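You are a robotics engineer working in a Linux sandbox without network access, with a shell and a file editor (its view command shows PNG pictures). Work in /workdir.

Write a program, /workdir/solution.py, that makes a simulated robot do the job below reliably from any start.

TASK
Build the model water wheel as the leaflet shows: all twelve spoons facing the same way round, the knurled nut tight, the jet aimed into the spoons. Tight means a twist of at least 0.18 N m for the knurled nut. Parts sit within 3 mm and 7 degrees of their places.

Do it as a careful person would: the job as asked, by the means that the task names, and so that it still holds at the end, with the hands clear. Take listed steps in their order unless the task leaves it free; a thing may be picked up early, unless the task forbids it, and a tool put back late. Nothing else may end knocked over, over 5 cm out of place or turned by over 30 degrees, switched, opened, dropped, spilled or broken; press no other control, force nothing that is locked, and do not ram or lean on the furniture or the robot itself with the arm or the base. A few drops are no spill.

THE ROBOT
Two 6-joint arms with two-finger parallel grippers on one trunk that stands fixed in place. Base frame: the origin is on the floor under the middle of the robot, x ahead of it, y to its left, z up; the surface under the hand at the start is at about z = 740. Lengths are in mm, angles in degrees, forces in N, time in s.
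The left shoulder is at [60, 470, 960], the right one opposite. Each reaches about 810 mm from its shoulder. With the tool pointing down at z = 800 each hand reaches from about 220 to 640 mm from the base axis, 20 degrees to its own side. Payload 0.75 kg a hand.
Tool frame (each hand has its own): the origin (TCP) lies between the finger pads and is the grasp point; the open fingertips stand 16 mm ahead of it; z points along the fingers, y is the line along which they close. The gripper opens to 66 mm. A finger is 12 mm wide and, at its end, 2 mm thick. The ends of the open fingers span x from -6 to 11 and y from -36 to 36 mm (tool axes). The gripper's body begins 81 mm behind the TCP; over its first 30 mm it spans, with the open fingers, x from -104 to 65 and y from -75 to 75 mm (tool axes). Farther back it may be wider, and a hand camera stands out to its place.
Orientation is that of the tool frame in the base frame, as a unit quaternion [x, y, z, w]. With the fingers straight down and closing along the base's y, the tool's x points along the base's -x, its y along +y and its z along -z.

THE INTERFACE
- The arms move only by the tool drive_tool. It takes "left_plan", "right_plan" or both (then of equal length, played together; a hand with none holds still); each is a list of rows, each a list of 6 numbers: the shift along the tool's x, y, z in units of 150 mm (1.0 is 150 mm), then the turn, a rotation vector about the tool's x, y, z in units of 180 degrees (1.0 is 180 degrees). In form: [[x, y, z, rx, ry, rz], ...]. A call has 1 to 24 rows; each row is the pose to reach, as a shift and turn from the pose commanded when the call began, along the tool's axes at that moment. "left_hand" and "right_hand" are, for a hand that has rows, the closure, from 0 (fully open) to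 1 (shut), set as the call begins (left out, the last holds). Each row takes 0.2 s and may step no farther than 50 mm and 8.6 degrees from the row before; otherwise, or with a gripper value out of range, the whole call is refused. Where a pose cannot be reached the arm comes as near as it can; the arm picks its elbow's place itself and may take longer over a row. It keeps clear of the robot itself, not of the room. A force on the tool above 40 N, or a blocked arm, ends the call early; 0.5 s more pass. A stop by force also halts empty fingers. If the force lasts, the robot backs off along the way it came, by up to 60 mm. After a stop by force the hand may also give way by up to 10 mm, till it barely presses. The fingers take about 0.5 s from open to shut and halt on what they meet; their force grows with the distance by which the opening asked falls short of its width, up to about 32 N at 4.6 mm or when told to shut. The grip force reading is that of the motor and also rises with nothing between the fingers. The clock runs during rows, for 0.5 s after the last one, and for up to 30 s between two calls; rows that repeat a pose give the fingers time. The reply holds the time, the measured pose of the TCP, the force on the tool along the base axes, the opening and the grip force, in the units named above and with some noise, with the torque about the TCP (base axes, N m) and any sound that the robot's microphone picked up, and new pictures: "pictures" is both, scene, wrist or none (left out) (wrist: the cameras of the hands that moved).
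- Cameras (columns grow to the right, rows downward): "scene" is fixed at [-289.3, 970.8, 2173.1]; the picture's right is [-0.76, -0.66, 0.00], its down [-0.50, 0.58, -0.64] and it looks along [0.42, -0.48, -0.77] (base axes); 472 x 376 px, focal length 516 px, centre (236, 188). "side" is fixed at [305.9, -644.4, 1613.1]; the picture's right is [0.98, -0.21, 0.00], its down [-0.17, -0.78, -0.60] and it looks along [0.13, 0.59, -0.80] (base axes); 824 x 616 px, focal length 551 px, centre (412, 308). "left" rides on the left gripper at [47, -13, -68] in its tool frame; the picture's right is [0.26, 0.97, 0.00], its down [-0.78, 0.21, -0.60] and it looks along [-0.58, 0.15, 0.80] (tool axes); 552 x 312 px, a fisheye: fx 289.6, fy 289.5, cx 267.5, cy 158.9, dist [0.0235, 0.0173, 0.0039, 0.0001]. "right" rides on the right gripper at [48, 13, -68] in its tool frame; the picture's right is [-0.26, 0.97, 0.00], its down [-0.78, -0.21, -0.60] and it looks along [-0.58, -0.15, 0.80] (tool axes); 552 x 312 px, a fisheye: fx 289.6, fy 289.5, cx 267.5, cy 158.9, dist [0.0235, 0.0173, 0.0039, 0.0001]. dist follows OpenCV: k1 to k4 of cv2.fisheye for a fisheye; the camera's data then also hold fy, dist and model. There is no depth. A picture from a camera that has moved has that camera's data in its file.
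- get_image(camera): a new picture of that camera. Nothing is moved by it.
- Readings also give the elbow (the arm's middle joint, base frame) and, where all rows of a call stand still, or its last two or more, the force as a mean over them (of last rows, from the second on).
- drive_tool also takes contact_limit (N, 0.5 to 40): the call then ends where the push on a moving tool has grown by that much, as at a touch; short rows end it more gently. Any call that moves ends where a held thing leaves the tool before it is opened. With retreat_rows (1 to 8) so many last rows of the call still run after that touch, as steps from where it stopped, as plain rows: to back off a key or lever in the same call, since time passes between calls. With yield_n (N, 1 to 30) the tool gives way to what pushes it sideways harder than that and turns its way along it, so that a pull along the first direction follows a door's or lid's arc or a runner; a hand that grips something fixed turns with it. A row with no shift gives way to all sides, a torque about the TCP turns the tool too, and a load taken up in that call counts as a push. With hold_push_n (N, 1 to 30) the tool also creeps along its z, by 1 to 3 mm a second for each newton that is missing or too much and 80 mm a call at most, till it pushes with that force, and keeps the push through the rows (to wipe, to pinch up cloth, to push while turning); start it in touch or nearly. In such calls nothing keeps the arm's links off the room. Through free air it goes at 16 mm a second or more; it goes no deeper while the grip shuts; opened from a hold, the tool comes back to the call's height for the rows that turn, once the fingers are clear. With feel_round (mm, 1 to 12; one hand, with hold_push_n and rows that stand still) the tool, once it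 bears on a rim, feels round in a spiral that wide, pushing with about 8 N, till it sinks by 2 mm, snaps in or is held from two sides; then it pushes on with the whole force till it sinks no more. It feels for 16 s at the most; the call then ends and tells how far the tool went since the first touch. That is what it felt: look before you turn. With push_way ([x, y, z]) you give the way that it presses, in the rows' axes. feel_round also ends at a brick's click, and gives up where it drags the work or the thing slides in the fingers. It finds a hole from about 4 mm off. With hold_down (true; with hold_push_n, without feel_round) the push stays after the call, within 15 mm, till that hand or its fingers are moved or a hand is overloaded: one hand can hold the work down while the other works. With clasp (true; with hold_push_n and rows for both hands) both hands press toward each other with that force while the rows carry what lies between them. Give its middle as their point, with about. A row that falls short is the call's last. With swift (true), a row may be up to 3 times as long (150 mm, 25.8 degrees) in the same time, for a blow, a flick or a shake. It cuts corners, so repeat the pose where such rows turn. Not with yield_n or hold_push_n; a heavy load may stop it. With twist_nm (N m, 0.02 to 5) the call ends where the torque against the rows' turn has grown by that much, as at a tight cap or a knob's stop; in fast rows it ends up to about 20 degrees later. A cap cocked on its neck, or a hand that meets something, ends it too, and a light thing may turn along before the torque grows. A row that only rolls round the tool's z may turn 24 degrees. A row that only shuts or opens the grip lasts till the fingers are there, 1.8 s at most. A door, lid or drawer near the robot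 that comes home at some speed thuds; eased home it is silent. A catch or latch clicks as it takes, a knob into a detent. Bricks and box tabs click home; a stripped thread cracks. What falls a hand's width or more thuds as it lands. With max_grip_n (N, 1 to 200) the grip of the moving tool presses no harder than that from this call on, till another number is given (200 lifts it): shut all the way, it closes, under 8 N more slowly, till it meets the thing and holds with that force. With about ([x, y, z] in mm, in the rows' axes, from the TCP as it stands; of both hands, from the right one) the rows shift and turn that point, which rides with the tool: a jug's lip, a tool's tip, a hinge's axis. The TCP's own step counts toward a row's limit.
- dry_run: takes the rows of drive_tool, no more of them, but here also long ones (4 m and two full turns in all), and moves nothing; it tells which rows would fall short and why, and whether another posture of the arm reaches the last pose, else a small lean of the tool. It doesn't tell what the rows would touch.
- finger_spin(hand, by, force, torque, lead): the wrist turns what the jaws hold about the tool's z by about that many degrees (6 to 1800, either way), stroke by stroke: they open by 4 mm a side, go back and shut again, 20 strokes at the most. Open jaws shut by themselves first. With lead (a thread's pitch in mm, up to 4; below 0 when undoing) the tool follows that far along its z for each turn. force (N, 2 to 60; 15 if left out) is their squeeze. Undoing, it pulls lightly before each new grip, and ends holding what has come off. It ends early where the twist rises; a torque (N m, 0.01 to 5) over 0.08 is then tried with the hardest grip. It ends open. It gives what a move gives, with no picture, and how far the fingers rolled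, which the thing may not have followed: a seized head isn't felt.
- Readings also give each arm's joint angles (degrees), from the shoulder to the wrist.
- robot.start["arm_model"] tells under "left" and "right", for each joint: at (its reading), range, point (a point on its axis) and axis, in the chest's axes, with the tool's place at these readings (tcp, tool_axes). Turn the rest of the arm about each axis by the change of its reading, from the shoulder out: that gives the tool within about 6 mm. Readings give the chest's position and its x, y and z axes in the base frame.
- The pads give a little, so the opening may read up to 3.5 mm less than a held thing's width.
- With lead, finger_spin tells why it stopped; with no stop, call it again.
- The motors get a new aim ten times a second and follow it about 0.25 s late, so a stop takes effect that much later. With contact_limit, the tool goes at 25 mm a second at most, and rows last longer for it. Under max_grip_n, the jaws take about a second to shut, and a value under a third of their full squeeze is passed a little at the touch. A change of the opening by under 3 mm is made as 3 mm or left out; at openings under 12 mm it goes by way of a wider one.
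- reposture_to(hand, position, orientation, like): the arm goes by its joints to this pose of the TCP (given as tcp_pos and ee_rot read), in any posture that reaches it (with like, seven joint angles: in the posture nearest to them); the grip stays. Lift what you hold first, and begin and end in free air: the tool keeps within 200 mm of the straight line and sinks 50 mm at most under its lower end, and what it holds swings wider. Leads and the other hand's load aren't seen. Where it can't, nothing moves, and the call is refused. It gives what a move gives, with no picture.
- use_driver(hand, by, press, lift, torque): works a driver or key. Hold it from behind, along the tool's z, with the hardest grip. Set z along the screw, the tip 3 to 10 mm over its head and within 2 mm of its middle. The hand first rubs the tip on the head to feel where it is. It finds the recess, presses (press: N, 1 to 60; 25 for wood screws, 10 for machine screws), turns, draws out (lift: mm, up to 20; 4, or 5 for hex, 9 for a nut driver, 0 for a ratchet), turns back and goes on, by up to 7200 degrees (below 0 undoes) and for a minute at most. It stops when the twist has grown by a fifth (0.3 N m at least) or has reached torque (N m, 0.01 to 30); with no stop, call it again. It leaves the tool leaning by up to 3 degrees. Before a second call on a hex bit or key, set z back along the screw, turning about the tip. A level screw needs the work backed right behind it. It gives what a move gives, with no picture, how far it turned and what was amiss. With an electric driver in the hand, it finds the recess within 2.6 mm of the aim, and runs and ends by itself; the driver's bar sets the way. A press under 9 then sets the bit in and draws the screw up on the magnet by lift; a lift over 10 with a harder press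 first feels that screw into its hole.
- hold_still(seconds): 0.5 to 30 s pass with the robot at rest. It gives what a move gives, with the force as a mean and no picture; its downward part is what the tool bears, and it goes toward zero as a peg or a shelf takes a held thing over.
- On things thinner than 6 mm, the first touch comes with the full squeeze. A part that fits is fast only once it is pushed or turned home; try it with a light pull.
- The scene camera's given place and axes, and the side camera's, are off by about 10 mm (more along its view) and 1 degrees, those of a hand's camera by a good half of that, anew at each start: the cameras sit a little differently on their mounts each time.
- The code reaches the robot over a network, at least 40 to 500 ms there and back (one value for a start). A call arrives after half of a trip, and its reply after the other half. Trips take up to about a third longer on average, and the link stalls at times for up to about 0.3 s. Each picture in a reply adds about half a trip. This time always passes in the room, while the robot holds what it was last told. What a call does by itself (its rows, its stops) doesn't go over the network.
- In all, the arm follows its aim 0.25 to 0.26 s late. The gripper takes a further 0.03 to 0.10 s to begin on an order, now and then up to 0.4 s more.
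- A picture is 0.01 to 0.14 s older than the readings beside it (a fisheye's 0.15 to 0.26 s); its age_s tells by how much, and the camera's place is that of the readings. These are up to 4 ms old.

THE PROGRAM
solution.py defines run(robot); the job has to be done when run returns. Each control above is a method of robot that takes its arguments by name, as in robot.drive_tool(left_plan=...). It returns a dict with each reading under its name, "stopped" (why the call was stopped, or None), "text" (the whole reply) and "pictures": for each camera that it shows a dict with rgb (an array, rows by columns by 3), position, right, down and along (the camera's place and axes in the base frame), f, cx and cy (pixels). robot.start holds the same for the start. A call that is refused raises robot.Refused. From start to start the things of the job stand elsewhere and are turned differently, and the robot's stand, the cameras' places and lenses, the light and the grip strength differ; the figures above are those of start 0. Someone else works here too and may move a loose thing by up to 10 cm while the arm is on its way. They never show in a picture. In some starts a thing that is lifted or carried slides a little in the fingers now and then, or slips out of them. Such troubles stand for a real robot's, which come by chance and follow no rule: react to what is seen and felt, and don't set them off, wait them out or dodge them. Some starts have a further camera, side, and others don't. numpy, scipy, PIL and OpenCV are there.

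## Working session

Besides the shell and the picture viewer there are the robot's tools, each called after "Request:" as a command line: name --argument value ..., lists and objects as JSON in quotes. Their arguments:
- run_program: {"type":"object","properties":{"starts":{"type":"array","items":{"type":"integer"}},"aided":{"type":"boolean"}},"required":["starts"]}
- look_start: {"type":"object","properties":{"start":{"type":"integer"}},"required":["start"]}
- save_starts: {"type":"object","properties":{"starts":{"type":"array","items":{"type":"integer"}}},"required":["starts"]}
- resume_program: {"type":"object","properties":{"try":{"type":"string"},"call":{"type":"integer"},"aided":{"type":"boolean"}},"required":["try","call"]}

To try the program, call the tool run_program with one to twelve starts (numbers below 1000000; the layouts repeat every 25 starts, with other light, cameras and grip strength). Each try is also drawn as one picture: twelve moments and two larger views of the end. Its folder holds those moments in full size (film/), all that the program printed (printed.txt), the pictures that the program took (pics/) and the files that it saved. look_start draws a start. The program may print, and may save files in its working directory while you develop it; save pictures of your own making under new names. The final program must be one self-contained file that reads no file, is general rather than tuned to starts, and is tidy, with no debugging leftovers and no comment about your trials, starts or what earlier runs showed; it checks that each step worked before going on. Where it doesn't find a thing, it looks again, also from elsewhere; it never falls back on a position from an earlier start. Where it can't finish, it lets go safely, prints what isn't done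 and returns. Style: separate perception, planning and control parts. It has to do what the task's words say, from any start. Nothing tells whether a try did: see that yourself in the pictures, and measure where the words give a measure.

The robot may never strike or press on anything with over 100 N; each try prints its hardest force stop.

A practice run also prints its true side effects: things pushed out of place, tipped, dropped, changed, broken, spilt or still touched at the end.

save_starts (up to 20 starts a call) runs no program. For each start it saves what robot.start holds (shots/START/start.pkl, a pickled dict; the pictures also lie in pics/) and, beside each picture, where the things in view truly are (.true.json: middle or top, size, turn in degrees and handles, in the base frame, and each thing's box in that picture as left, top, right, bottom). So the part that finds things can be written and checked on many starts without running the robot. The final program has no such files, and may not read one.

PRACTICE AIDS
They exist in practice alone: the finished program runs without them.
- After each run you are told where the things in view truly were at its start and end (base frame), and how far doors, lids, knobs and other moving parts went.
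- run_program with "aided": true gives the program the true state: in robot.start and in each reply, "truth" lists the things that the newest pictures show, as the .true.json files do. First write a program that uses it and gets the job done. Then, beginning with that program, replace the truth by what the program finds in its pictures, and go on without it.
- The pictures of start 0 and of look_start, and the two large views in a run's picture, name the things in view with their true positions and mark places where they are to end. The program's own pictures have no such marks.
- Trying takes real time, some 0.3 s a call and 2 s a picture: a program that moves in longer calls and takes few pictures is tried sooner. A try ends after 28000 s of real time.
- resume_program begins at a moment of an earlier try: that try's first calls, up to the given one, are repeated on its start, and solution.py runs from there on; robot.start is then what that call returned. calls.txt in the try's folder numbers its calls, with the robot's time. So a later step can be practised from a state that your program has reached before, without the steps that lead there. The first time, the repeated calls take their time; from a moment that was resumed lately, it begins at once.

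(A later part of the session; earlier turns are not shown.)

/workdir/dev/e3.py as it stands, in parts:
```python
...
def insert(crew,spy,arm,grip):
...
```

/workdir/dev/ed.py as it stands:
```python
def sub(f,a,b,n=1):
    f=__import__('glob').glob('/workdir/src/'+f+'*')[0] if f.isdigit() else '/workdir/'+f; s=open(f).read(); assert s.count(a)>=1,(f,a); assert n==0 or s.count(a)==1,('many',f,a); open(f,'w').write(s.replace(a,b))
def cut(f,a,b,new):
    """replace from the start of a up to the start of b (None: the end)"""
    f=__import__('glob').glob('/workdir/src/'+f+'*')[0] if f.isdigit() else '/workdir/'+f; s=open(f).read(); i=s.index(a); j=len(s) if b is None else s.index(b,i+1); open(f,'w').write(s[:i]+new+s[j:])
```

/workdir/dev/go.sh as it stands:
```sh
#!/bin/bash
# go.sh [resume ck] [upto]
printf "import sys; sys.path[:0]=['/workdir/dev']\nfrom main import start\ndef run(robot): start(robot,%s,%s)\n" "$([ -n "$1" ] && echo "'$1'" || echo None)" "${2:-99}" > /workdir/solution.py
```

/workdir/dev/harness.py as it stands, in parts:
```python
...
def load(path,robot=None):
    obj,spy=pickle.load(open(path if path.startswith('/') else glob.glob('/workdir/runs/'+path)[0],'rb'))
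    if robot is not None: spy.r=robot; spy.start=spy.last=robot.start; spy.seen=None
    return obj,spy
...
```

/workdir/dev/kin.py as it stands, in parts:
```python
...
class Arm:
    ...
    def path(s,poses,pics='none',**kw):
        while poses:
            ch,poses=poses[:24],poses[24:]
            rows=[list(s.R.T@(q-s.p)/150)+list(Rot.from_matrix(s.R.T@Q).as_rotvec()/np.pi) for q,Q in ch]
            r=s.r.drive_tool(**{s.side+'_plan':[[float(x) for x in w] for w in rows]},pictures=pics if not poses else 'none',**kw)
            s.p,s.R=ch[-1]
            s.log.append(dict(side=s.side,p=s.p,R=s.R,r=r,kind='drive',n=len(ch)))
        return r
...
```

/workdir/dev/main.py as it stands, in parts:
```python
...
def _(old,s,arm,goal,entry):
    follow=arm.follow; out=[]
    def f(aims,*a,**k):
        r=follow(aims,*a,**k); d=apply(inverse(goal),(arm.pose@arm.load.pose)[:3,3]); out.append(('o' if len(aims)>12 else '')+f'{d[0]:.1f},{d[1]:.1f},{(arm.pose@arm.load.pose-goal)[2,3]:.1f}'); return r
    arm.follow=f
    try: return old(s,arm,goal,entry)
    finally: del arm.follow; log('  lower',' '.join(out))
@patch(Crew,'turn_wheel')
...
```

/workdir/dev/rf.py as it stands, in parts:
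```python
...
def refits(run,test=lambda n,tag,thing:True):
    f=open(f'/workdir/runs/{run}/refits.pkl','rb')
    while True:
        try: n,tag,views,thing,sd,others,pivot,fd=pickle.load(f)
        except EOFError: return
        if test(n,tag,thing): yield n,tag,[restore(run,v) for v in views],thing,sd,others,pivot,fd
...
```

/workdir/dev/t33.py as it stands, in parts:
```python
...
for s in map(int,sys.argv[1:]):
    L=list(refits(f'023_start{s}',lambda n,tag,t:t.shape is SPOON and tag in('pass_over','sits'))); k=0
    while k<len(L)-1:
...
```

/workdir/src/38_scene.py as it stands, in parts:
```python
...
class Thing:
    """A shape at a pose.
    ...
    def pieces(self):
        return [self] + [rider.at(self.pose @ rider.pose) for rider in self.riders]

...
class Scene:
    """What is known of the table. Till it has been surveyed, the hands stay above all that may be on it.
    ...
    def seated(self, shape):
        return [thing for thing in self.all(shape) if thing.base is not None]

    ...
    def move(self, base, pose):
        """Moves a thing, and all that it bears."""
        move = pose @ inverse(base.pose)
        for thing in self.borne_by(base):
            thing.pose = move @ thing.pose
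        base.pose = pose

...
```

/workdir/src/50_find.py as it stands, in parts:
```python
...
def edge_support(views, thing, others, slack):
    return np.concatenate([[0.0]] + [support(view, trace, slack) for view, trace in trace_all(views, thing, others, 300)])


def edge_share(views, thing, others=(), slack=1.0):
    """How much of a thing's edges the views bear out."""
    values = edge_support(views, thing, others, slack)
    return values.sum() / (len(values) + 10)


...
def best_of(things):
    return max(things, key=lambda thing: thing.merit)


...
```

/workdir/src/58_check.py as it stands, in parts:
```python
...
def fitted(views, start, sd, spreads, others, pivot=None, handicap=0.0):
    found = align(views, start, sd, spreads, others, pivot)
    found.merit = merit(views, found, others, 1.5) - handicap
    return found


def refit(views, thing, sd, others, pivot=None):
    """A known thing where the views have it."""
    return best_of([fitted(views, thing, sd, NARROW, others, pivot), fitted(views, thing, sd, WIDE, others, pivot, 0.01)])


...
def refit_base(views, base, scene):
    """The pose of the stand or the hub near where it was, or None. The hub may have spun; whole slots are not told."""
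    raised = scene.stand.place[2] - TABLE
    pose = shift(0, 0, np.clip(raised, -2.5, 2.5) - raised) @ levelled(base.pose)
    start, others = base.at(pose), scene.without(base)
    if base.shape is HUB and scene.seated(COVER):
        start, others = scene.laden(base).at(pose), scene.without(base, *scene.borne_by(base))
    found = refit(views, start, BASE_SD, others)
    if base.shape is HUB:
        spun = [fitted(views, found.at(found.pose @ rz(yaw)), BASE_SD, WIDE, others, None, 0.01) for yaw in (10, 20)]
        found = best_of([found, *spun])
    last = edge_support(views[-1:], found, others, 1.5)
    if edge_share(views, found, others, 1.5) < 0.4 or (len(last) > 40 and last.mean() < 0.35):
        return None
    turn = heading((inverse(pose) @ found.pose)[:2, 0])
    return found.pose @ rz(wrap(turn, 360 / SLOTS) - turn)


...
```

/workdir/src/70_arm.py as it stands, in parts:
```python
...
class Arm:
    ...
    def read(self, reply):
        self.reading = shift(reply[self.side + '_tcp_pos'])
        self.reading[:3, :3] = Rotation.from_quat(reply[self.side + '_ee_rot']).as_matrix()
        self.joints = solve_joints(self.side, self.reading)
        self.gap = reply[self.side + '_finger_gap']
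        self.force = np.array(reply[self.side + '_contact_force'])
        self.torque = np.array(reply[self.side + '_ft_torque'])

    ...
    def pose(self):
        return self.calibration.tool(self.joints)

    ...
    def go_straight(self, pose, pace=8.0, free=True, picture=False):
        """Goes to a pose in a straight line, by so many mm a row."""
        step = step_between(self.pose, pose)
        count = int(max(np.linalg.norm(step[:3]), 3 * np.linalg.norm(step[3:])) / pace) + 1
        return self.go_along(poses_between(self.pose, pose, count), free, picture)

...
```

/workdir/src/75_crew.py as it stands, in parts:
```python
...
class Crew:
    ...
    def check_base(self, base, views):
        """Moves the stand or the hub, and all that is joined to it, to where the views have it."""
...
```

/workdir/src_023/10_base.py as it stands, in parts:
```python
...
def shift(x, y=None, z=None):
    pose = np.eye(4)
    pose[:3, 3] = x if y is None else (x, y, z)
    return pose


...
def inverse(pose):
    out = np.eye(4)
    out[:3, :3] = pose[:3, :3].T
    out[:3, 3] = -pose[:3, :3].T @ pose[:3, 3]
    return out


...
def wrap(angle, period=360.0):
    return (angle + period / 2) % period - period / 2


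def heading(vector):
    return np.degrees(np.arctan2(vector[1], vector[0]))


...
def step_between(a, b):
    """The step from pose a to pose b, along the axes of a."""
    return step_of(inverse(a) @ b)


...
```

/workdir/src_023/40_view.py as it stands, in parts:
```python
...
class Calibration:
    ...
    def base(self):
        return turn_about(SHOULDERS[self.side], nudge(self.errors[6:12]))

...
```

```bash
cd /workdir; cat > dev/t40.py <<'E'
from rf import *
rng=np.random.default_rng(1); run=sys.argv[1]
class Cr(Crew):
    def __init__(s,sc): s.scene=sc
for s in map(int,sys.argv[3:]):
    N=bad=0; T=0
    for k,(n,tag,views,thing,sd,others,pivot,f) in enumerate(refits(f'{run}_start{s}',lambda n,tag,t:tag=='base' and t.shape is HUB)):
        if k%int(sys.argv[2]): continue
        sc=Scene(); sc.floor=TABLE; hub=Thing(HUB,f.pose.copy()); oth=[o.at(o.pose) for o in others]; st=[o for o in oth if o.shape is STAND][0]; hub.base=st
        rid=[Thing(r.shape,f.pose@r.pose,hub) for r in f.riders]
        for o,p in zip(oth,others):
            if p.base is not None and p.base.shape is HUB: o.base=hub; o.pose=f.pose@inverse(thing.pose)@o.pose
            elif p.base is not None: o.base=st
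        sc.things=oth+[hub]+rid; want=[t.centre for t in sc.seated(SPOON)]
        yaw=rng.choice([0,1,1])*rng.uniform(-45,45); sc.move(hub,shift(*rng.normal(0,1,2),0)@hub.pose@rz(yaw)); t=time.process_time()
        try: Cr(sc).check_base(hub,views)
        except Astray: print(s,n,'ASTRAY',yaw,f.merit); continue
        T+=time.process_time()-t
        d=step_between(f.pose,hub.pose); d[5]=wrap(heading((inverse(f.pose)@hub.pose)[:2,0]),30); got=[t.centre for t in sc.seated(SPOON)]
        miss=sum(all(np.linalg.norm(a-b)>8 for b in got) for a in want); extra=sum(all(np.linalg.norm(a-b)>8 for b in want) for a in got); N+=1
        if miss or extra or np.linalg.norm(d[:2])>0.5 or abs(d[5])>0.7: bad+=1; print(s,n,len(views),f'yaw {yaw:.0f}',d,'spoons',len(want),'miss',miss,'extra',extra,flush=True)
    print('start',s,N,'bad',bad,f'{T/N:.1f}s',flush=True)
E
export OMP_NUM_THREADS=1 OPENBLAS_NUM_THREADS=1; cd dev; (timeout 560 python3 t40.py 023 1 0 3 5 20 22 > /tmp/d1.txt 2>&1 &) ; timeout 560 python3 t40.py 023 1 1 7 8 11 16 > /tmp/d2.txt 2>&1; sleep 5; cat /tmp/d1.txt /tmp/d2.txt | cut -c1-200 | head -120
```

```text
0 273 1 yaw -39 [-0.14  0.   -0.02  0.03 -0.05  0.31] spoons 5 miss 2 extra 2
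0 502 2 yaw 33 [ 0.4   0.39  0.52 -0.66  0.07  0.29] spoons 10 miss 0 extra 0
0 542 2 yaw 24 [ 0.1   0.19 -0.12 -0.14 -0.33  0.11] spoons 10 miss 1 extra 0
0 555 2 yaw -0 [ 0.18  0.77  0.06 -0.13 -0.07  0.08] spoons 10 miss 0 extra 0
start 0 50 bad 4 0.7s
3 188 1 yaw -19 [-0.02 -0.02  0.12 -0.03  0.01 -0.06] spoons 2 miss 1 extra 1
3 270 1 yaw 27 [ 0.12  0.18 -0.14 -0.03  0.01 -0.76] spoons 5 miss 0 extra 0
3 457 2 yaw 11 [ 0.68  0.06  0.87 -0.28  0.13  0.34] spoons 10 miss 0 extra 0
3 642 2 yaw -10 [ 0.5   0.06 -0.12 -0.24 -0.35  0.02] spoons 12 miss 0 extra 0
3 653 3 yaw -0 [ 0.5   0.14 -0.17 -0.13 -0.31  0.03] spoons 12 miss 0 extra 0
start 3 49 bad 5 0.6s
start 5 47 bad 0 0.7s
20 303 2 yaw 0 [ 0.8  -0.24  0.23 -0.53 -0.23 -0.18] spoons 7 miss 0 extra 0
20 401 1 yaw 44 [-0.05 -0.03  0.18  0.   -0.05 -0.05] spoons 8 miss 2 extra 2
20 571 1 yaw -36 [-0.27 -0.05  0.49 -0.03  0.02 -0.98] spoons 11 miss 0 extra 0
20 572 2 yaw -45 [-0.12  0.04  0.09 -0.06  0.07 -0.25] spoons 11 miss 1 extra 1
start 20 43 bad 4 0.8s
22 234 1 yaw 44 [-0.15 -0.03  0.16 -0.04  0.   -0.  ] spoons 3 miss 1 extra 1
start 22 41 bad 1 0.8s
1 169 2 yaw -0 [ 0.11  1.73  1.01  0.22  0.18 -4.96] spoons 2 miss 2 extra 1
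1 181 3 yaw 0 [ 0.06  1.54  0.91  0.21 -0.   -4.86] spoons 2 miss 1 extra 0
1 182 ASTRAY 42.29328718945193 1.0576388755685964
1 609 2 yaw -0 [-0.57  0.1  -1.68 -0.16  0.95  0.44] spoons 11 miss 1 extra 1
1 644 2 yaw -0 [ 0.15 -0.15  0.21  0.01 -0.1   0.01] spoons 11 miss 0 extra 1
1 659 2 yaw 26 [ 0.37 -0.12  1.05 -0.5  -0.61  0.08] spoons 11 miss 0 extra 1
1 673 2 yaw 38 [ 0.12 -0.3   0.7  -0.14 -0.06 -0.12] spoons 11 miss 0 extra 1
1 1050 4 yaw 33 [-0.61 -0.26 -0.15 -0.49  0.12 -0.11] spoons 12 miss 0 extra 0
start 1 58 bad 7 0.8s
7 112 ASTRAY 41.6578120598905 1.0262848349776896
7 141 2 yaw 20 [-0.43 -0.25  0.2   0.07  0.05  1.13] spoons 2 miss 0 extra 0
7 158 2 yaw -0 [-0.43 -0.14  0.56  0.18  0.01  0.83] spoons 2 miss 0 extra 0
7 294 2 yaw -7 [-0.   -0.08  0.24 -0.05  0.11 -0.24] spoons 6 miss 2 extra 2
7 306 3 yaw 11 [-0.04  0.03  0.06  0.01 -0.02 -0.04] spoons 6 miss 2 extra 2
7 307 4 yaw -37 [-0.1   0.01  0.12  0.03  0.06 -0.  ] spoons 6 miss 2 extra 2
7 326 1 yaw -42 [-0.01  0.04  0.1   0.    0.01 -0.04] spoons 7 miss 0 extra 1
7 327 2 yaw 15 [-0.04  0.16  0.    0.02  0.04 -0.39] spoons 7 miss 0 extra 1
7 360 1 yaw -43 [-0.06 -0.05 -0.19 -0.    0.03  0.02] spoons 8 miss 2 extra 3
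7 361 2 yaw 40 [ 0.    0.05  0.06 -0.02  0.   -0.13] spoons 8 miss 2 extra 3
7 396 1 yaw -39 [ 0.13 -0.1  -0.08 -0.02  0.04  0.23] spoons 9 miss 2 extra 2
7 397 2 yaw 5 [ 0.04 -0.04 -0.07  0.02 -0.01  0.15] spoons 9 miss 2 extra 2
7 409 2 yaw 7 [-0.15  0.22  0.38  0.12 -0.13 -0.13] spoons 10 miss 3 extra 2
7 421 2 yaw -10 [-0.33  0.15  0.47  0.3  -0.13  0.17] spoons 10 miss 2 extra 2
7 450 3 yaw -0 [-0.02 -0.02  0.05 -0.01  0.01 -0.02] spoons 10 miss 2 extra 2
7 451 4 yaw 8 [-0.05  0.    0.09  0.    0.02  0.04] spoons 10 miss 2 extra 2
7 460 1 yaw -26 [ 0.25 -0.32  0.18  0.01  0.   -7.41] spoons 10 miss 10 extra 10
7 461 2 yaw -0 [ 0.34 -0.23  0.48  0.04  0.03 -7.34] spoons 10 miss 10 extra 10
7 470 1 yaw -0 [ 0.25 -0.28  0.57  0.02  0.02 -8.  ] spoons 10 miss 10 extra 10
7 471 2 yaw 7 [ 0.26 -0.09  0.78 -0.01 -0.03 -7.84] spoons 10 miss 10 extra 10
7 535 1 yaw -0 [ 0.32  0.13  0.95  0.03  0.03 -8.41] spoons 10 miss 10 extra 10
7 536 2 yaw 28 [ 0.    0.15  0.35 -0.02 -0.05 -8.03] spoons 10 miss 10 extra 10
7 545 1 yaw 0 [ 0.02 -0.01 -0.14  0.    0.02 -0.18] spoons 10 miss 2 extra 2
7 546 2 yaw 0 [-0.   -0.02 -0.17 -0.02  0.01 -0.07] spoons 10 miss 2 extra 2
7 555 1 yaw -26 [ 0.07  0.11  0.17 -0.02  0.02  0.52] spoons 10 miss 2 extra 2
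7 556 2 yaw 1 [-0.01 -0.   -0.07 -0.01  0.01  0.01] spoons 10 miss 2 extra 2
7 596 2 yaw -1 [-0.23  0.07  0.3  -0.02 -0.07 -0.17] spoons 10 miss 2 extra 2
7 613 2 yaw -42 [0.01 0.17 0.3  0.2  0.05 0.05] spoons 10 miss 2 extra 1
7 652 1 yaw 29 [-0.12  0.06 -0.03 -0.    0.01 -0.06] spoons 10 miss 1 extra 0
7 653 2 yaw -0 [ 0.02 -0.04 -0.15 -0.02  0.01 -0.02] spoons 10 miss 1 extra 0
7 680 2 yaw 12 [ 0.22  0.18  0.58 -0.15 -0.12  0.04] spoons 10 miss 1 extra 1
7 691 3 yaw -13 [ 0.24  0.08  0.69 -0.23 -0.04  0.17] spoons 10 miss 1 extra 1
7 692 4 yaw -0 [ 0.29  0.19  0.66 -0.14 -0.1   0.09] spoons 10 miss 1 extra 1
7 720 3 yaw 43 [0.26 0.27 0.06 0.   0.16 0.06] spoons 10 miss 2 extra 2
7 1002 ASTRAY 19.023213934708636 0.3648305036923627
7 1025 2 yaw -30 [ 0.01 -0.    0.03  0.02 -0.03 -0.03] spoons 10 miss 2 extra 2
7 1036 2 yaw -26 [ 0.19  0.41 -0.28  0.24  0.1  -0.83] spoons 10 miss 2 extra 2
7 1047 ASTRAY 0.0 0.8410207273911924
7 1071 2 yaw -31 [ 0.03  0.03  0.06  0.04 -0.03 -0.34] spoons 10 miss 2 extra 2
start 7 64 bad 36 0.7s
8 189 2 yaw -0 [ 0.15  0.39 -0.52 -0.14 -0.03  0.4 ] spoons 2 miss 1 extra 0
8 202 3 yaw 24 [ 0.26  0.36 -0.62 -0.15  0.06  0.38] spoons 2 miss 1 extra 0
8 203 4 yaw -21 [ 0.09  0.17 -0.78 -0.07  0.07  0.17] spoons 2 miss 1 extra 0
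8 244 2 yaw 25 [ 0.05  0.01  0.19 -0.02 -0.02 -0.01] spoons 4 miss 1 extra 1
8 273 2 yaw -26 [-0.07 -0.01  0.3   0.18 -0.09 -0.08] spoons 5 miss 1 extra 1
8 286 3 yaw 39 [-0.01 -0.03 -0.   -0.06  0.02 -0.05] spoons 5 miss 1 extra 1
8 287 4 yaw 0 [-0.01 -0.   -0.05 -0.01 -0.   -0.  ] spoons 5 miss 1 extra 1
8 296 1 yaw -30 [ 0.01  0.32  0.09 -0.12 -0.03 -7.92] spoons 5 miss 5 extra 5
8 310 1 yaw 22 [-0.1  -0.04 -0.25 -0.01 -0.03 -7.64] spoons 5 miss 5 extra 5
8 345 1 yaw -0 [ 0.87  0.28  0.94 -0.03  0.1  -2.76] spoons 5 miss 1 extra 1
8 346 2 yaw 17 [ 0.09  0.26 -0.16 -0.08  0.04 -0.45] spoons 5 miss 1 extra 1
8 359 2 yaw 0 [ 0.09  0.11  0.1   0.2  -0.16  0.15] spoons 6 miss 1 extra 1
8 370 1 yaw 33 [ 0.13 -0.16  0.65 -0.05 -0.01 -0.07] spoons 5 miss 1 extra 1
8 415 1 yaw -8 [-0.1  -0.06 -0.59 -0.08  0.04 -0.18] spoons 5 miss 1 extra 1
8 416 2 yaw 10 [-0.02  0.1  -0.16 -0.05 -0.    0.07] spoons 5 miss 1 extra 1
8 425 2 yaw 40 [ 0.09 -0.04  0.04 -0.33 -0.02 -0.33] spoons 6 miss 1 extra 1
8 440 2 yaw -0 [-0.01 -0.    0.2   0.16 -0.11  0.12] spoons 6 miss 2 extra 2
8 451 3 yaw 19 [ 0.02 -0.    0.   -0.09 -0.02  0.01] spoons 6 miss 2 extra 2
8 452 4 yaw 7 [ 0.02 -0.02  0.04  0.02 -0.02 -0.04] spoons 6 miss 2 extra 2
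8 461 1 yaw -37 [ 0.17  0.1  -0.25 -0.07 -0.01  0.34] spoons 6 miss 3 extra 3
8 462 2 yaw -0 [ 0.    0.13 -0.21 -0.1   0.01  4.67] spoons 6 miss 2 extra 2
8 503 1 yaw -13 [ 0.03  0.09  0.12 -0.02 -0.01  0.2 ] spoons 6 miss 3 extra 3
8 504 2 yaw -39 [-0.11 -0.07  0.07 -0.01 -0.02 -0.39] spoons 6 miss 3 extra 3
8 556 1 yaw 0 [ 0.03  0.05  0.15 -0.   -0.01  0.29] spoons 6 miss 0 extra 1
8 557 2 yaw 0 [ 0.    0.02 -0.11  0.05 -0.   -0.06] spoons 6 miss 0 extra 1
8 566 1 yaw -0 [ 0.11  0.17  0.03 -0.03  0.03  0.75] spoons 6 miss 3 extra 3
8 567 2 yaw 0 [-0.06  0.1  -0.27  0.    0.02  0.12] spoons 6 miss 0 extra 1
8 615 1 yaw 4 [ 0.09  0.05  0.04 -0.01 -0.01  0.54] spoons 6 miss 3 extra 3
8 616 2 yaw 37 [ 0.13  0.02 -0.13 -0.03  0.    2.65] spoons 6 miss 2 extra 2
8 625 1 yaw 30 [ 0.18  0.1   0.35 -0.03  0.04  9.03] spoons 6 miss 6 extra 6
8 626 2 yaw 44 [ 0.2   0.05  0.   -0.09  0.02  8.34] spoons 6 miss 6 extra 6
8 635 1 yaw 0 [-0.17 -0.07 -0.18 -0.02 -0.01  7.93] spoons 6 miss 6 extra 6
8 636 2 yaw -0 [-0.09 -0.01 -0.01 -0.05  0.    7.58] spoons 6 miss 6 extra 6
8 683 1 yaw -42 [ 0.23  0.06  0.23 -0.01  0.    0.74] spoons 6 miss 3 extra 3
8 684 2 yaw -0 [-0.04  0.02 -0.15  0.01  0.01  0.17] spoons 6 miss 0 extra 1
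8 708 2 yaw 0 [ 0.03 -0.01  0.17  0.05  0.14 -0.07] spoons 6 miss 1 extra 2
8 720 3 yaw 0 [-0.01  0.06  0.05  0.11  0.13 -0.02] spoons 6 miss 1 extra 2
8 721 4 yaw 8 [ 0.06 -0.04  0.2  -0.04  0.08 -0.01] spoons 6 miss 1 extra 2
8 734 2 yaw -36 [ 0.   -0.02  0.02 -0.03 -0.05 -0.03] spoons 6 miss 2 extra 2
8 744 3 yaw -45 [-0.52  0.05  0.09 -0.08 -0.03 -1.2 ] spoons 6 miss 2 extra 2
8 745 4 yaw -31 [ 0.01 -0.01  0.03 -0.03 -0.05 -0.01] spoons 6 miss 2 extra 2
8 758 2 yaw 0 [ 0.28  0.32  0.19 -0.27 -0.16 -1.2 ] spoons 6 miss 0 extra 0
8 768 2 yaw 3 [ 0.25  0.22  0.27 -0.19 -0.02 -1.26] spoons 6 miss 0 extra 0
8 936 2 yaw -25 [ 0.03 -0.06 -0.05 -0.13 -0.11 -0.03] spoons 6 miss 2 extra 2
8 950 3 yaw 1 [ 0.15 -0.25 -0.14 -0.04  0.14 -0.82] spoons 6 miss 0 extra 0
8 951 4 yaw -0 [-0.06 -0.25 -0.11 -0.05  0.44 -0.77] spoons 6 miss 0 extra 0
start 8 57 bad 46 0.4s
11 175 1 yaw 20 [ 0.01  0.08  0.15 -0.   -0.04  0.17] spoons 3 miss 1 extra 1
11 233 1 yaw 18 [ 0.18  0.07  0.25  0.   -0.01 -0.3 ] spoons 5 miss 1 extra 1
11 234 2 yaw 33 [-0.02 -0.01  0.04  0.03 -0.    0.01] spoons 5 miss 1 extra 1
11 551 2 yaw 0 [ 0.34  0.51  0.23  0.09  0.1  -0.22] spoons 11 miss 0 extra 0
11 567 2 yaw 15 [ 0.15  0.19  1.04 -0.34 -0.07  0.11] spoons 11 miss 1 extra 1
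```

```bash
cd /workdir; cat src/30*.py; cat > dev/t41.py <<'E'
from rf import *
for s,N in ((7,112),(1,182),(7,1047)):
    for n,tag,views,thing,sd,others,pivot,f in refits(f'023_start{s}',lambda n,tag,t:tag=='base' and t.shape is HUB and n==N):
        for yaw in (0,12,30,42,60):
            h=Thing(HUB,f.pose@rz(yaw)); g=refit(views,h,BASE_SD,others)
            sp=[g]+[fitted(views,g.at(g.pose@rz(y)),BASE_SD,WIDE,others,None,0.01) for y in (10,20)]; b=best_of(sp)
            print(s,n,len(views),yaw,[f'{x.merit:.2f}@{heading((inverse(f.pose)@x.pose)[:2,0]):.0f}' for x in sp],step_between(f.pose,b.pose),f'{edge_share(views,b,others,1.5):.2f}',f'{edge_support(views[-1:],b,others,1.5).mean():.2f}',len(edge_support(views[-1:],b,others,1.5)))
E
export OMP_NUM_THREADS=1 OPENBLAS_NUM_THREADS=1; cd dev; python3 t41.py
```

```text
# ----------------------------------------------------------------------------------------------------------------
# The kit
# ----------------------------------------------------------------------------------------------------------------

TABLE = 740.0
MAT = 10.0
SLOTS = 12
BOSS_TOP, AXLE_TOP, SOCKET_TOP = 33.6, 106.0, 39.0
SOCKET, HOLDER = (-93.3, 104.4), (22.3, -88.1)
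CRADLES = list(itertools.product((-103.4, 26.6), range(-100, 101, 40)))
FLANGE_TOP, SLOT_FLOOR, DRUM_TOP, THREAD_TOP, HUB_TOP = 5.8, 8.3, 21.85, 52.0, 69.0
COVER_TOP, WASHER_HEIGHT, NUT_HEIGHT, PULLEY_HEIGHT, PEG_LENGTH = 16.0, 8.0, 12.0, 18.0, 18.2
THREAD_START, PITCH = 46.3, 2.0
ROOT_RADIUS, STEM_HEIGHT, STEM_WIDTH = 35.25, 13.8, 6.1
LEAFLET_WIDTH, LEAFLET_FACE = 420.0, shift(0, 0, 4) @ ry(29.5)


def rack_shape():
    solids = [block(299, 259, 0, MAT, spacing=5)]
    for x, y in CRADLES:
        solids.append(block(43.2, 18.2, MAT, MAT + 5.7, x, y, 3))
        solids += [block(9.8, 4.4, MAT + 5.7, MAT + 12.5, x - 3.5, y + side, 3) for side in (-5.87, 5.87)]
    return Shape('rack', solids, 1.5)


def tray_shape():
    holder = prism([rectangle(40.2, 40.2, *HOLDER), rectangle(18.6, 18.6, *HOLDER)], MAT, MAT + 20)
    pegs = [tube(0, radius, MAT, MAT + height).placed(shift(x, y, 0))
            for x, y, radius, height in ((-45, -29.9, 10.4, 8.2), (-115.3, -37.8, 4.9, 6.5), (105.3, -92, 7, 8.1))]
    return Shape('tray', [block(299.7, 260, 0, MAT, spacing=5), holder, *pegs], 2.0)


def stand_shape():
    board = 19.3
    return Shape('stand', [
        block(240, 260, 0, board, spacing=5), lathe([(0, board), (30, board), (22, BOSS_TOP), (0, BOSS_TOP)]),
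        lathe([(0, BOSS_TOP), (5.9, BOSS_TOP), (5.9, 100.6), (3.2, AXLE_TOP), (0, AXLE_TOP)]),
        prism([rectangle(39.4, 39.4, *SOCKET), rectangle(18.8, 18.8, *SOCKET)], board, SOCKET_TOP)], 2.0)


def hub_shape():
    drum, neck, pocket, inner, outer, bore = 52.05, 3.36, 6.28, 34.9, 42.55, 6.0
    slot = [(outer, -neck), (outer, -pocket), (inner, -pocket), (inner, pocket), (outer, pocket), (outer, neck)]
    first = np.arcsin(neck / drum)
    rim = [(drum * np.cos(a), drum * np.sin(a)) for a in np.linspace(first, 2 * np.pi / SLOTS - first, 5)]
    outline = np.concatenate([np.array(slot + rim) @ rz(360 / SLOTS * k)[:2, :2].T for k in range(SLOTS)])
    return Shape('hub', [tube(bore, 76.3, 0, FLANGE_TOP, 3.5), tube(bore, drum, FLANGE_TOP, SLOT_FLOOR, 3.5),
                         prism([outline], SLOT_FLOOR, DRUM_TOP),
                         tube(bore, 11.8, DRUM_TOP, 37.4), tube(bore, 11.8, 37.4, THREAD_TOP),
                         prism([rectangle(16.5, 16.5), circle(bore, 18)], THREAD_TOP, HUB_TOP)], mass=0.17)


def spoon_shape():
    """Along x from the root; it stands in the wheel with z up, and its bowl opens towards -y."""
    width, length, depth, wall = 13.65, 15.8, 10.3, 1.8
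    angles = np.radians(np.linspace(0, 90, 8))
    profile = np.r_[np.c_[np.sin(angles) * width, -np.cos(angles) * depth],
                    np.c_[np.sin(angles) * (width - wall), -np.cos(angles) * (depth - wall)][::-1]]
    bowl = lathe(profile, 2).placed(shift(59.5, -3.5, 0) @ np.diag([length / width, 1, 1, 1]) @ rx(90))
    half = STEM_HEIGHT / 2
    return Shape('spoon', [block(7, 12, -half, half, 3.5, spacing=1.5),
                           block(36.4, STEM_WIDTH, -half, half, 25.2, spacing=2), bowl], 0.75, 0.045)


def pulley_shape():
    half, hole = PULLEY_HEIGHT / 2, rectangle(17.3, 17.3)
    return Shape('pulley', [prism([circle(27, 60), hole], -half, 3.5 - half),
                            prism([circle(22, 48), hole], 3.5 - half, half - 3.5),
                            prism([circle(27, 60), hole], half - 3.5, half)])


def nozzle_shape():
    """A block on a square peg; the jet leaves along x."""
    return Shape('nozzle', [block(24.1, 25, 0, 28.8, spacing=2), block(18.1, 18.1, -PEG_LENGTH, 0, spacing=2),
                            lathe([(0, 0), (10, 0), (3.8, 22.3), (0, 22.3)], 2).placed(shift(12, 0, 15.6) @ ry(90)),
                            tube(0, 5.7, 0, 13.1, 2).placed(shift(-12, 0, 15.6) @ ry(-90))])


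RACK, TRAY, STAND, HUB = rack_shape(), tray_shape(), stand_shape(), hub_shape()
SPOON, PULLEY, NOZZLE = spoon_shape(), pulley_shape(), nozzle_shape()
BOWL, SQUARE = Shape('bowl', SPOON.solids[-1:], SPOON.cell), Shape('square', HUB.solids[-1:])
PADDLE = Shape('paddle', [block(24, STEM_WIDTH, -STEM_HEIGHT / 2, STEM_HEIGHT / 2, 31.4, spacing=2), *BOWL.solids])
WASHER = Shape('washer', [tube(6.2, 20, -WASHER_HEIGHT / 2, WASHER_HEIGHT / 2, 2)])
NUT = Shape('nut', [tube(12, 22.4, -NUT_HEIGHT / 2, NUT_HEIGHT / 2, 2)])
COVER = Shape('cover', [lathe([(12, 0), (52.1, 0), (52.1, 3.8), (23.8, 3.8), (23.8, COVER_TOP), (12, COVER_TOP)])])
WHEEL = Shape('wheel', [lathe([(0, 0), (100, 2), (110.6, 15), (108, 22), (102, 27.3), (95, 28.8), (28, 26), (27, 70),
                               (0, 70)], 8)], 1.5)
LEAFLET = Shape('leaflet', [block(2, LEAFLET_WIDTH, 0, 297, 1, spacing=8).placed(LEAFLET_FACE)], 5.0)

# Where the kit keeps parts, by their shape and that of the mat.
HOMES = {(SPOON, RACK): [shift(x - 18.1, y, MAT + 14.4) for x, y in CRADLES],
         (NOZZLE, TRAY): [shift(*HOLDER, MAT + 20) @ rz(yaw) for yaw in range(0, 360, 90)]}
7 112 3 0 ['1.03@0', '0.78@8', '0.80@22'] [-0.    0.    0.   -0.01 -0.01  0.  ] 0.71 0.38 75
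7 112 3 12 ['0.80@13', '1.01@30', '1.00@30'] [-0.   -0.04  0.14 -0.   -0.02 29.94] 0.70 0.35 74
7 112 3 30 ['1.02@30', '0.79@38', '0.79@52'] [-0.   -0.04  0.14 -0.02 -0.01 29.97] 0.69 0.35 74
7 112 3 42 ['0.79@42', '1.01@60', '1.01@60'] [-0.   -0.06  0.11  0.01 -0.01 59.95] 0.70 0.35 75
7 112 3 60 ['1.02@60', '0.80@68', '0.79@82'] [-0.   -0.05  0.12  0.02 -0.01 59.99] 0.70 0.34 75
1 182 4 0 ['0.87@1', '0.79@8', '0.89@25'] [ 0.17  1.74  1.12  0.12 -0.17 25.  ] 0.57 0.29 55
1 182 4 12 ['0.79@8', '0.87@25', '0.85@26'] [ 0.17  1.79  1.19  0.22 -0.16 24.98] 0.56 0.22 55
1 182 4 30 ['0.87@31', '0.79@39', '0.89@55'] [ 0.13  1.68  1.15  0.12 -0.23 54.96] 0.57 0.27 54
1 182 4 42 ['0.77@42', '0.89@55', '0.87@61'] [ 0.12  1.68  1.2   0.12 -0.21 54.97] 0.57 0.27 54
1 182 4 60 ['0.88@60', '0.78@68', '0.88@85'] [ 0.15  1.62  1.07  0.02 -0.21 85.03] 0.57 0.26 54
7 1047 2 0 ['0.41@5', '0.41@17', '0.39@26'] [-0.18  1.01  1.1   0.11 -0.05  4.82] 0.35 0.34 323
7 1047 2 12 ['0.42@14', '0.40@26', '0.40@37'] [-0.44  1.42  1.07 -0.02  0.01 14.19] 0.35 0.38 316
7 1047 2 30 ['0.40@31', '0.39@42', '0.42@52'] [-0.44  0.87  1.46  0.13 -0.09 51.78] 0.35 0.34 320
7 1047 2 42 ['0.40@42', '0.42@53', '0.41@65'] [-0.31  0.76  1.4   0.22 -0.   52.76] 0.34 0.33 324
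7 1047 2 60 ['0.40@65', '0.41@76', '0.42@87'] [-0.13  0.56  1.38  0.08 -0.14 86.79] 0.34 0.33 320
```

```bash
cd /workdir; cat > dev/t42.py <<'E'
from rf import *
R=[]
for s in map(int,sys.argv[1:]):
    for n,tag,views,thing,sd,others,pivot,f in refits(f'023_start{s}',lambda n,tag,t:tag=='base'):
        cov=any(r.shape is COVER for r in f.riders); h=f if cov else Thing(f.shape,f.pose); o=others if cov else others+f.pieces()[1:]
        e=edge_support(views[-1:],h,o,1.5); g=h.at(shift(17,11,0)@h.pose); g=refit(views[-1:],g,BASE_SD,o); c=edge_support(views[-1:],g,o,1.5)
        R.append((s,n,f.shape.name+'c'*cov,len(views),len(e),e.mean(),edge_share(views,h,o,1.5),edge_support(views[-1:],h.at(shift(17,11,0)@h.pose),o,1.5).mean()))
pickle.dump(R,open(f'/tmp/r42_{sys.argv[1]}.pkl','wb'))
E
export OMP_NUM_THREADS=1 OPENBLAS_NUM_THREADS=1; cd dev; (python3 t42.py 0 3 5 &) ; python3 t42.py 20 22 11 16; sleep 10; python3 - <<'E'
import pickle,numpy as np
R=pickle.load(open('/tmp/r42_0.pkl','rb'))+pickle.load(open('/tmp/r42_20.pkl','rb'))
for k in ('hub','hubc','stand'):
    A=np.array([r[4:] for r in R if r[2]==k]); print(k,len(A))
    for lo,hi in ((0,40),(40,80),(80,150),(150,999)):
        B=A[(A[:,0]>lo)&(A[:,0]<=hi)]
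        if len(B): print('  n',lo,hi,len(B),'mean',np.percentile(B[:,1],[0,5,50]).round(2),'all',np.percentile(B[:,2],[0,5,50]).round(2),'chance',np.percentile(B[:,3],[5,50,95,100]).round(2))
print([ (r[0],r[1],r[2],r[4],round(r[5],2)) for r in R if r[5]<0.47 and r[4]>40])
E
```

```text
hub 285
  n 0 40 13 mean [0.47 0.49 0.64] all [0.63 0.63 0.71] chance [0.22 0.25 0.42 0.44]
  n 40 80 156 mean [0.4  0.53 0.75] all [0.38 0.48 0.69] chance [0.1  0.18 0.3  0.38]
  n 80 150 36 mean [0.51 0.57 0.76] all [0.46 0.65 0.72] chance [0.11 0.18 0.24 0.26]
  n 150 999 80 mean [0.44 0.6  0.71] all [0.56 0.62 0.7 ] chance [0.16 0.22 0.28 0.33]
hubc 59
  n 150 999 31 mean [0.44 0.51 0.67] all [0.57 0.57 0.65] chance [0.11 0.15 0.21 0.25]
stand 70
  n 0 40 2 mean [0.72 0.72 0.76] all [0.82 0.82 0.82] chance [0.17 0.21 0.25 0.26]
  n 40 80 14 mean [0.46 0.52 0.8 ] all [0.55 0.64 0.81] chance [0.07 0.13 0.24 0.24]
  n 80 150 20 mean [0.64 0.71 0.81] all [0.73 0.74 0.81] chance [0.09 0.19 0.27 0.31]
  n 150 999 34 mean [0.13 0.76 0.83] all [0.14 0.71 0.83] chance [0.08 0.14 0.27 0.28]
[(3, 47, 'stand', 333, np.float64(0.13)), (22, 929, 'stand', 61, np.float64(0.46)), (11, 737, 'hub', 223, np.float64(0.44)), (16, 665, 'hub', 72, np.float64(0.4)), (16, 674, 'hub', 76, np.float64(0.45)), (16, 675, 'hub', 75, np.float64(0.46)), (16, 737, 'hub', 53, np.float64(0.47)), (16, 792, 'hub', 59, np.float64(0.44)), (16, 892, 'hubc', 620, np.float64(0.44))]
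```

```bash
cd /workdir; for s in 0 3 5 20 22; do grep -E "nozzle|lower" runs/023_start$s/log.txt | tail -5 | cut -c1-170; echo; done
```

```text
960   held nozzle r 1 m 0.88 [ 0.4  0.3  0.   0.9 -0.7 -0.4] 0.0s
961   held nozzle r 1 m 0.84 [ 0.2  0.8 -0.3  0.2  0.3 -0.5] 0.0s
966   lower 0.6,-0.1,17.4 0.1,0.0,15.3 0.4,-0.3,8.7 0.6,-0.2,2.7 -0.2,0.5,1.6
968   sits nozzle r 1 m 0.98 [ 0.2  0.8 -0.3 -1.9 -1.9  1.1] 0.0s
968   sits nozzle r 1 m 0.85 [-0.6  1.1 -1.7 -0.3  2.3 -0.1] 0.0s

892   held nozzle r 1 m 0.84 [-0.2 -1.1  0.4  0.2 -0.1 -0.1] 0.0s
893   held nozzle r 1 m 0.83 [-0.1 -1.   0.6  0.3 -0.1 -0.1] 0.0s
898   lower 1.5,0.5,20.1 -0.3,-0.9,16.1 -0.3,-0.4,7.3 -0.1,-0.2,2.4 -0.6,-0.1,1.2
900   sits nozzle r 1 m 0.92 [-0.  -0.1  1.5 -1.3 -0.7  0.6] 0.0s
900   sits nozzle r 1 m 0.68 [-0.   0.1  0.4  1.2  0.3 -1.1] 0.0s

905   held nozzle r 1 m 1.01 [-0.2  2.7  1.8 -0.3  2.  -0.5] 0.0s
906   held nozzle r 1 m 1.00 [-0.3  1.2  2.8 -0.2  0.1 -0.6] 0.0s
913   lower 0.7,0.4,15.1 0.7,0.0,12.9 0.7,-0.7,6.4 0.8,-0.2,2.2 0.8,-0.2,1.9 o0.7,-0.1,2.1 o0.0,-0.1,1.5
915   sits nozzle r 1 m 1.06 [-0.  -0.2  1.3  0.2  1.4 -0.8] 0.1s
915   sits nozzle r 1 m 0.92 [ 0.3 -0.4  1.5 -0.6  2.5 -1. ] 0.0s

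884   held nozzle r 1 m 0.91 [ 0.2  0.3 -1.5  3.3  0.3 -1.3] 0.0s
885   held nozzle r 1 m 0.91 [-0.  -0.2 -0.1  0.  -0.8  0. ] 0.0s
893   lower 1.5,-0.8,15.4 0.7,-1.1,12.2 0.8,-0.5,8.1 1.2,-0.8,2.6 -0.2,0.1,2.3 o-0.3,0.2,2.2 o-0.5,0.1,2.0 o-0.0,-0.9,1.8
895   sits nozzle r 1 m 0.98 [ 0.2 -0.6  0.5 -0.   0.3  0.7] 0.0s
895   sits nozzle r 1 m 0.79 [-1.9  0.1 -0.3  1.  -1.3 -0.2] 0.0s

928   held nozzle r 1 m 1.01 [ 0.7  0.  -0.6  0.1  0.5 -0.7] 0.0s
929   held nozzle r 1 m 1.01 [ 0.3  0.1 -0.5 -0.4  0.4 -0.3] 0.0s
934   lower 0.5,0.3,19.4 -0.1,-0.0,16.3 -0.5,0.1,10.8 -0.4,-0.2,5.7 -0.4,0.0,1.1
936   sits nozzle r 1 m 1.10 [-1.4  0.3  0.4 -0.2  1.6 -0.5] 0.0s
936   sits nozzle r 1 m 1.00 [-1.3  0.2  0.7  0.1  0.7 -0.7] 0.0s
```

```bash
cd /workdir; python3 - <<'E'
import sys; sys.path.insert(0,'dev')
from ed import *
sub('58',"last.mean() < 0.35","last.mean() < 0.33")
s=open('dev/main.py').read()
s=s.replace("""    try: return old(s,arm,goal,entry)
    finally: del arm.follow""","""    try:
        ok=old(s,arm,goal,entry)
        if ok and arm.load.shape is NOZZLE and hasattr(arm.robot,'r'):
            for h in (-8,-16,-1): arm.go_straight(shift(0,0,h)@goal@inverse(arm.load.pose),pace=2,free=False); out.append(f'F{arm.force[2]:.0f}')
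        return ok
    finally: del arm.follow""")
open('dev/main.py','w').write(s)
E
bash dev/go.sh; cat solution.py; df -h /workdir | tail -1; du -sh runs
```

```text
import sys; sys.path[:0]=['/workdir/dev']
from main import start
def run(robot): start(robot,None,99)
/dev/vda        252G  5.3G   76G   7% /
3.2G	runs
```

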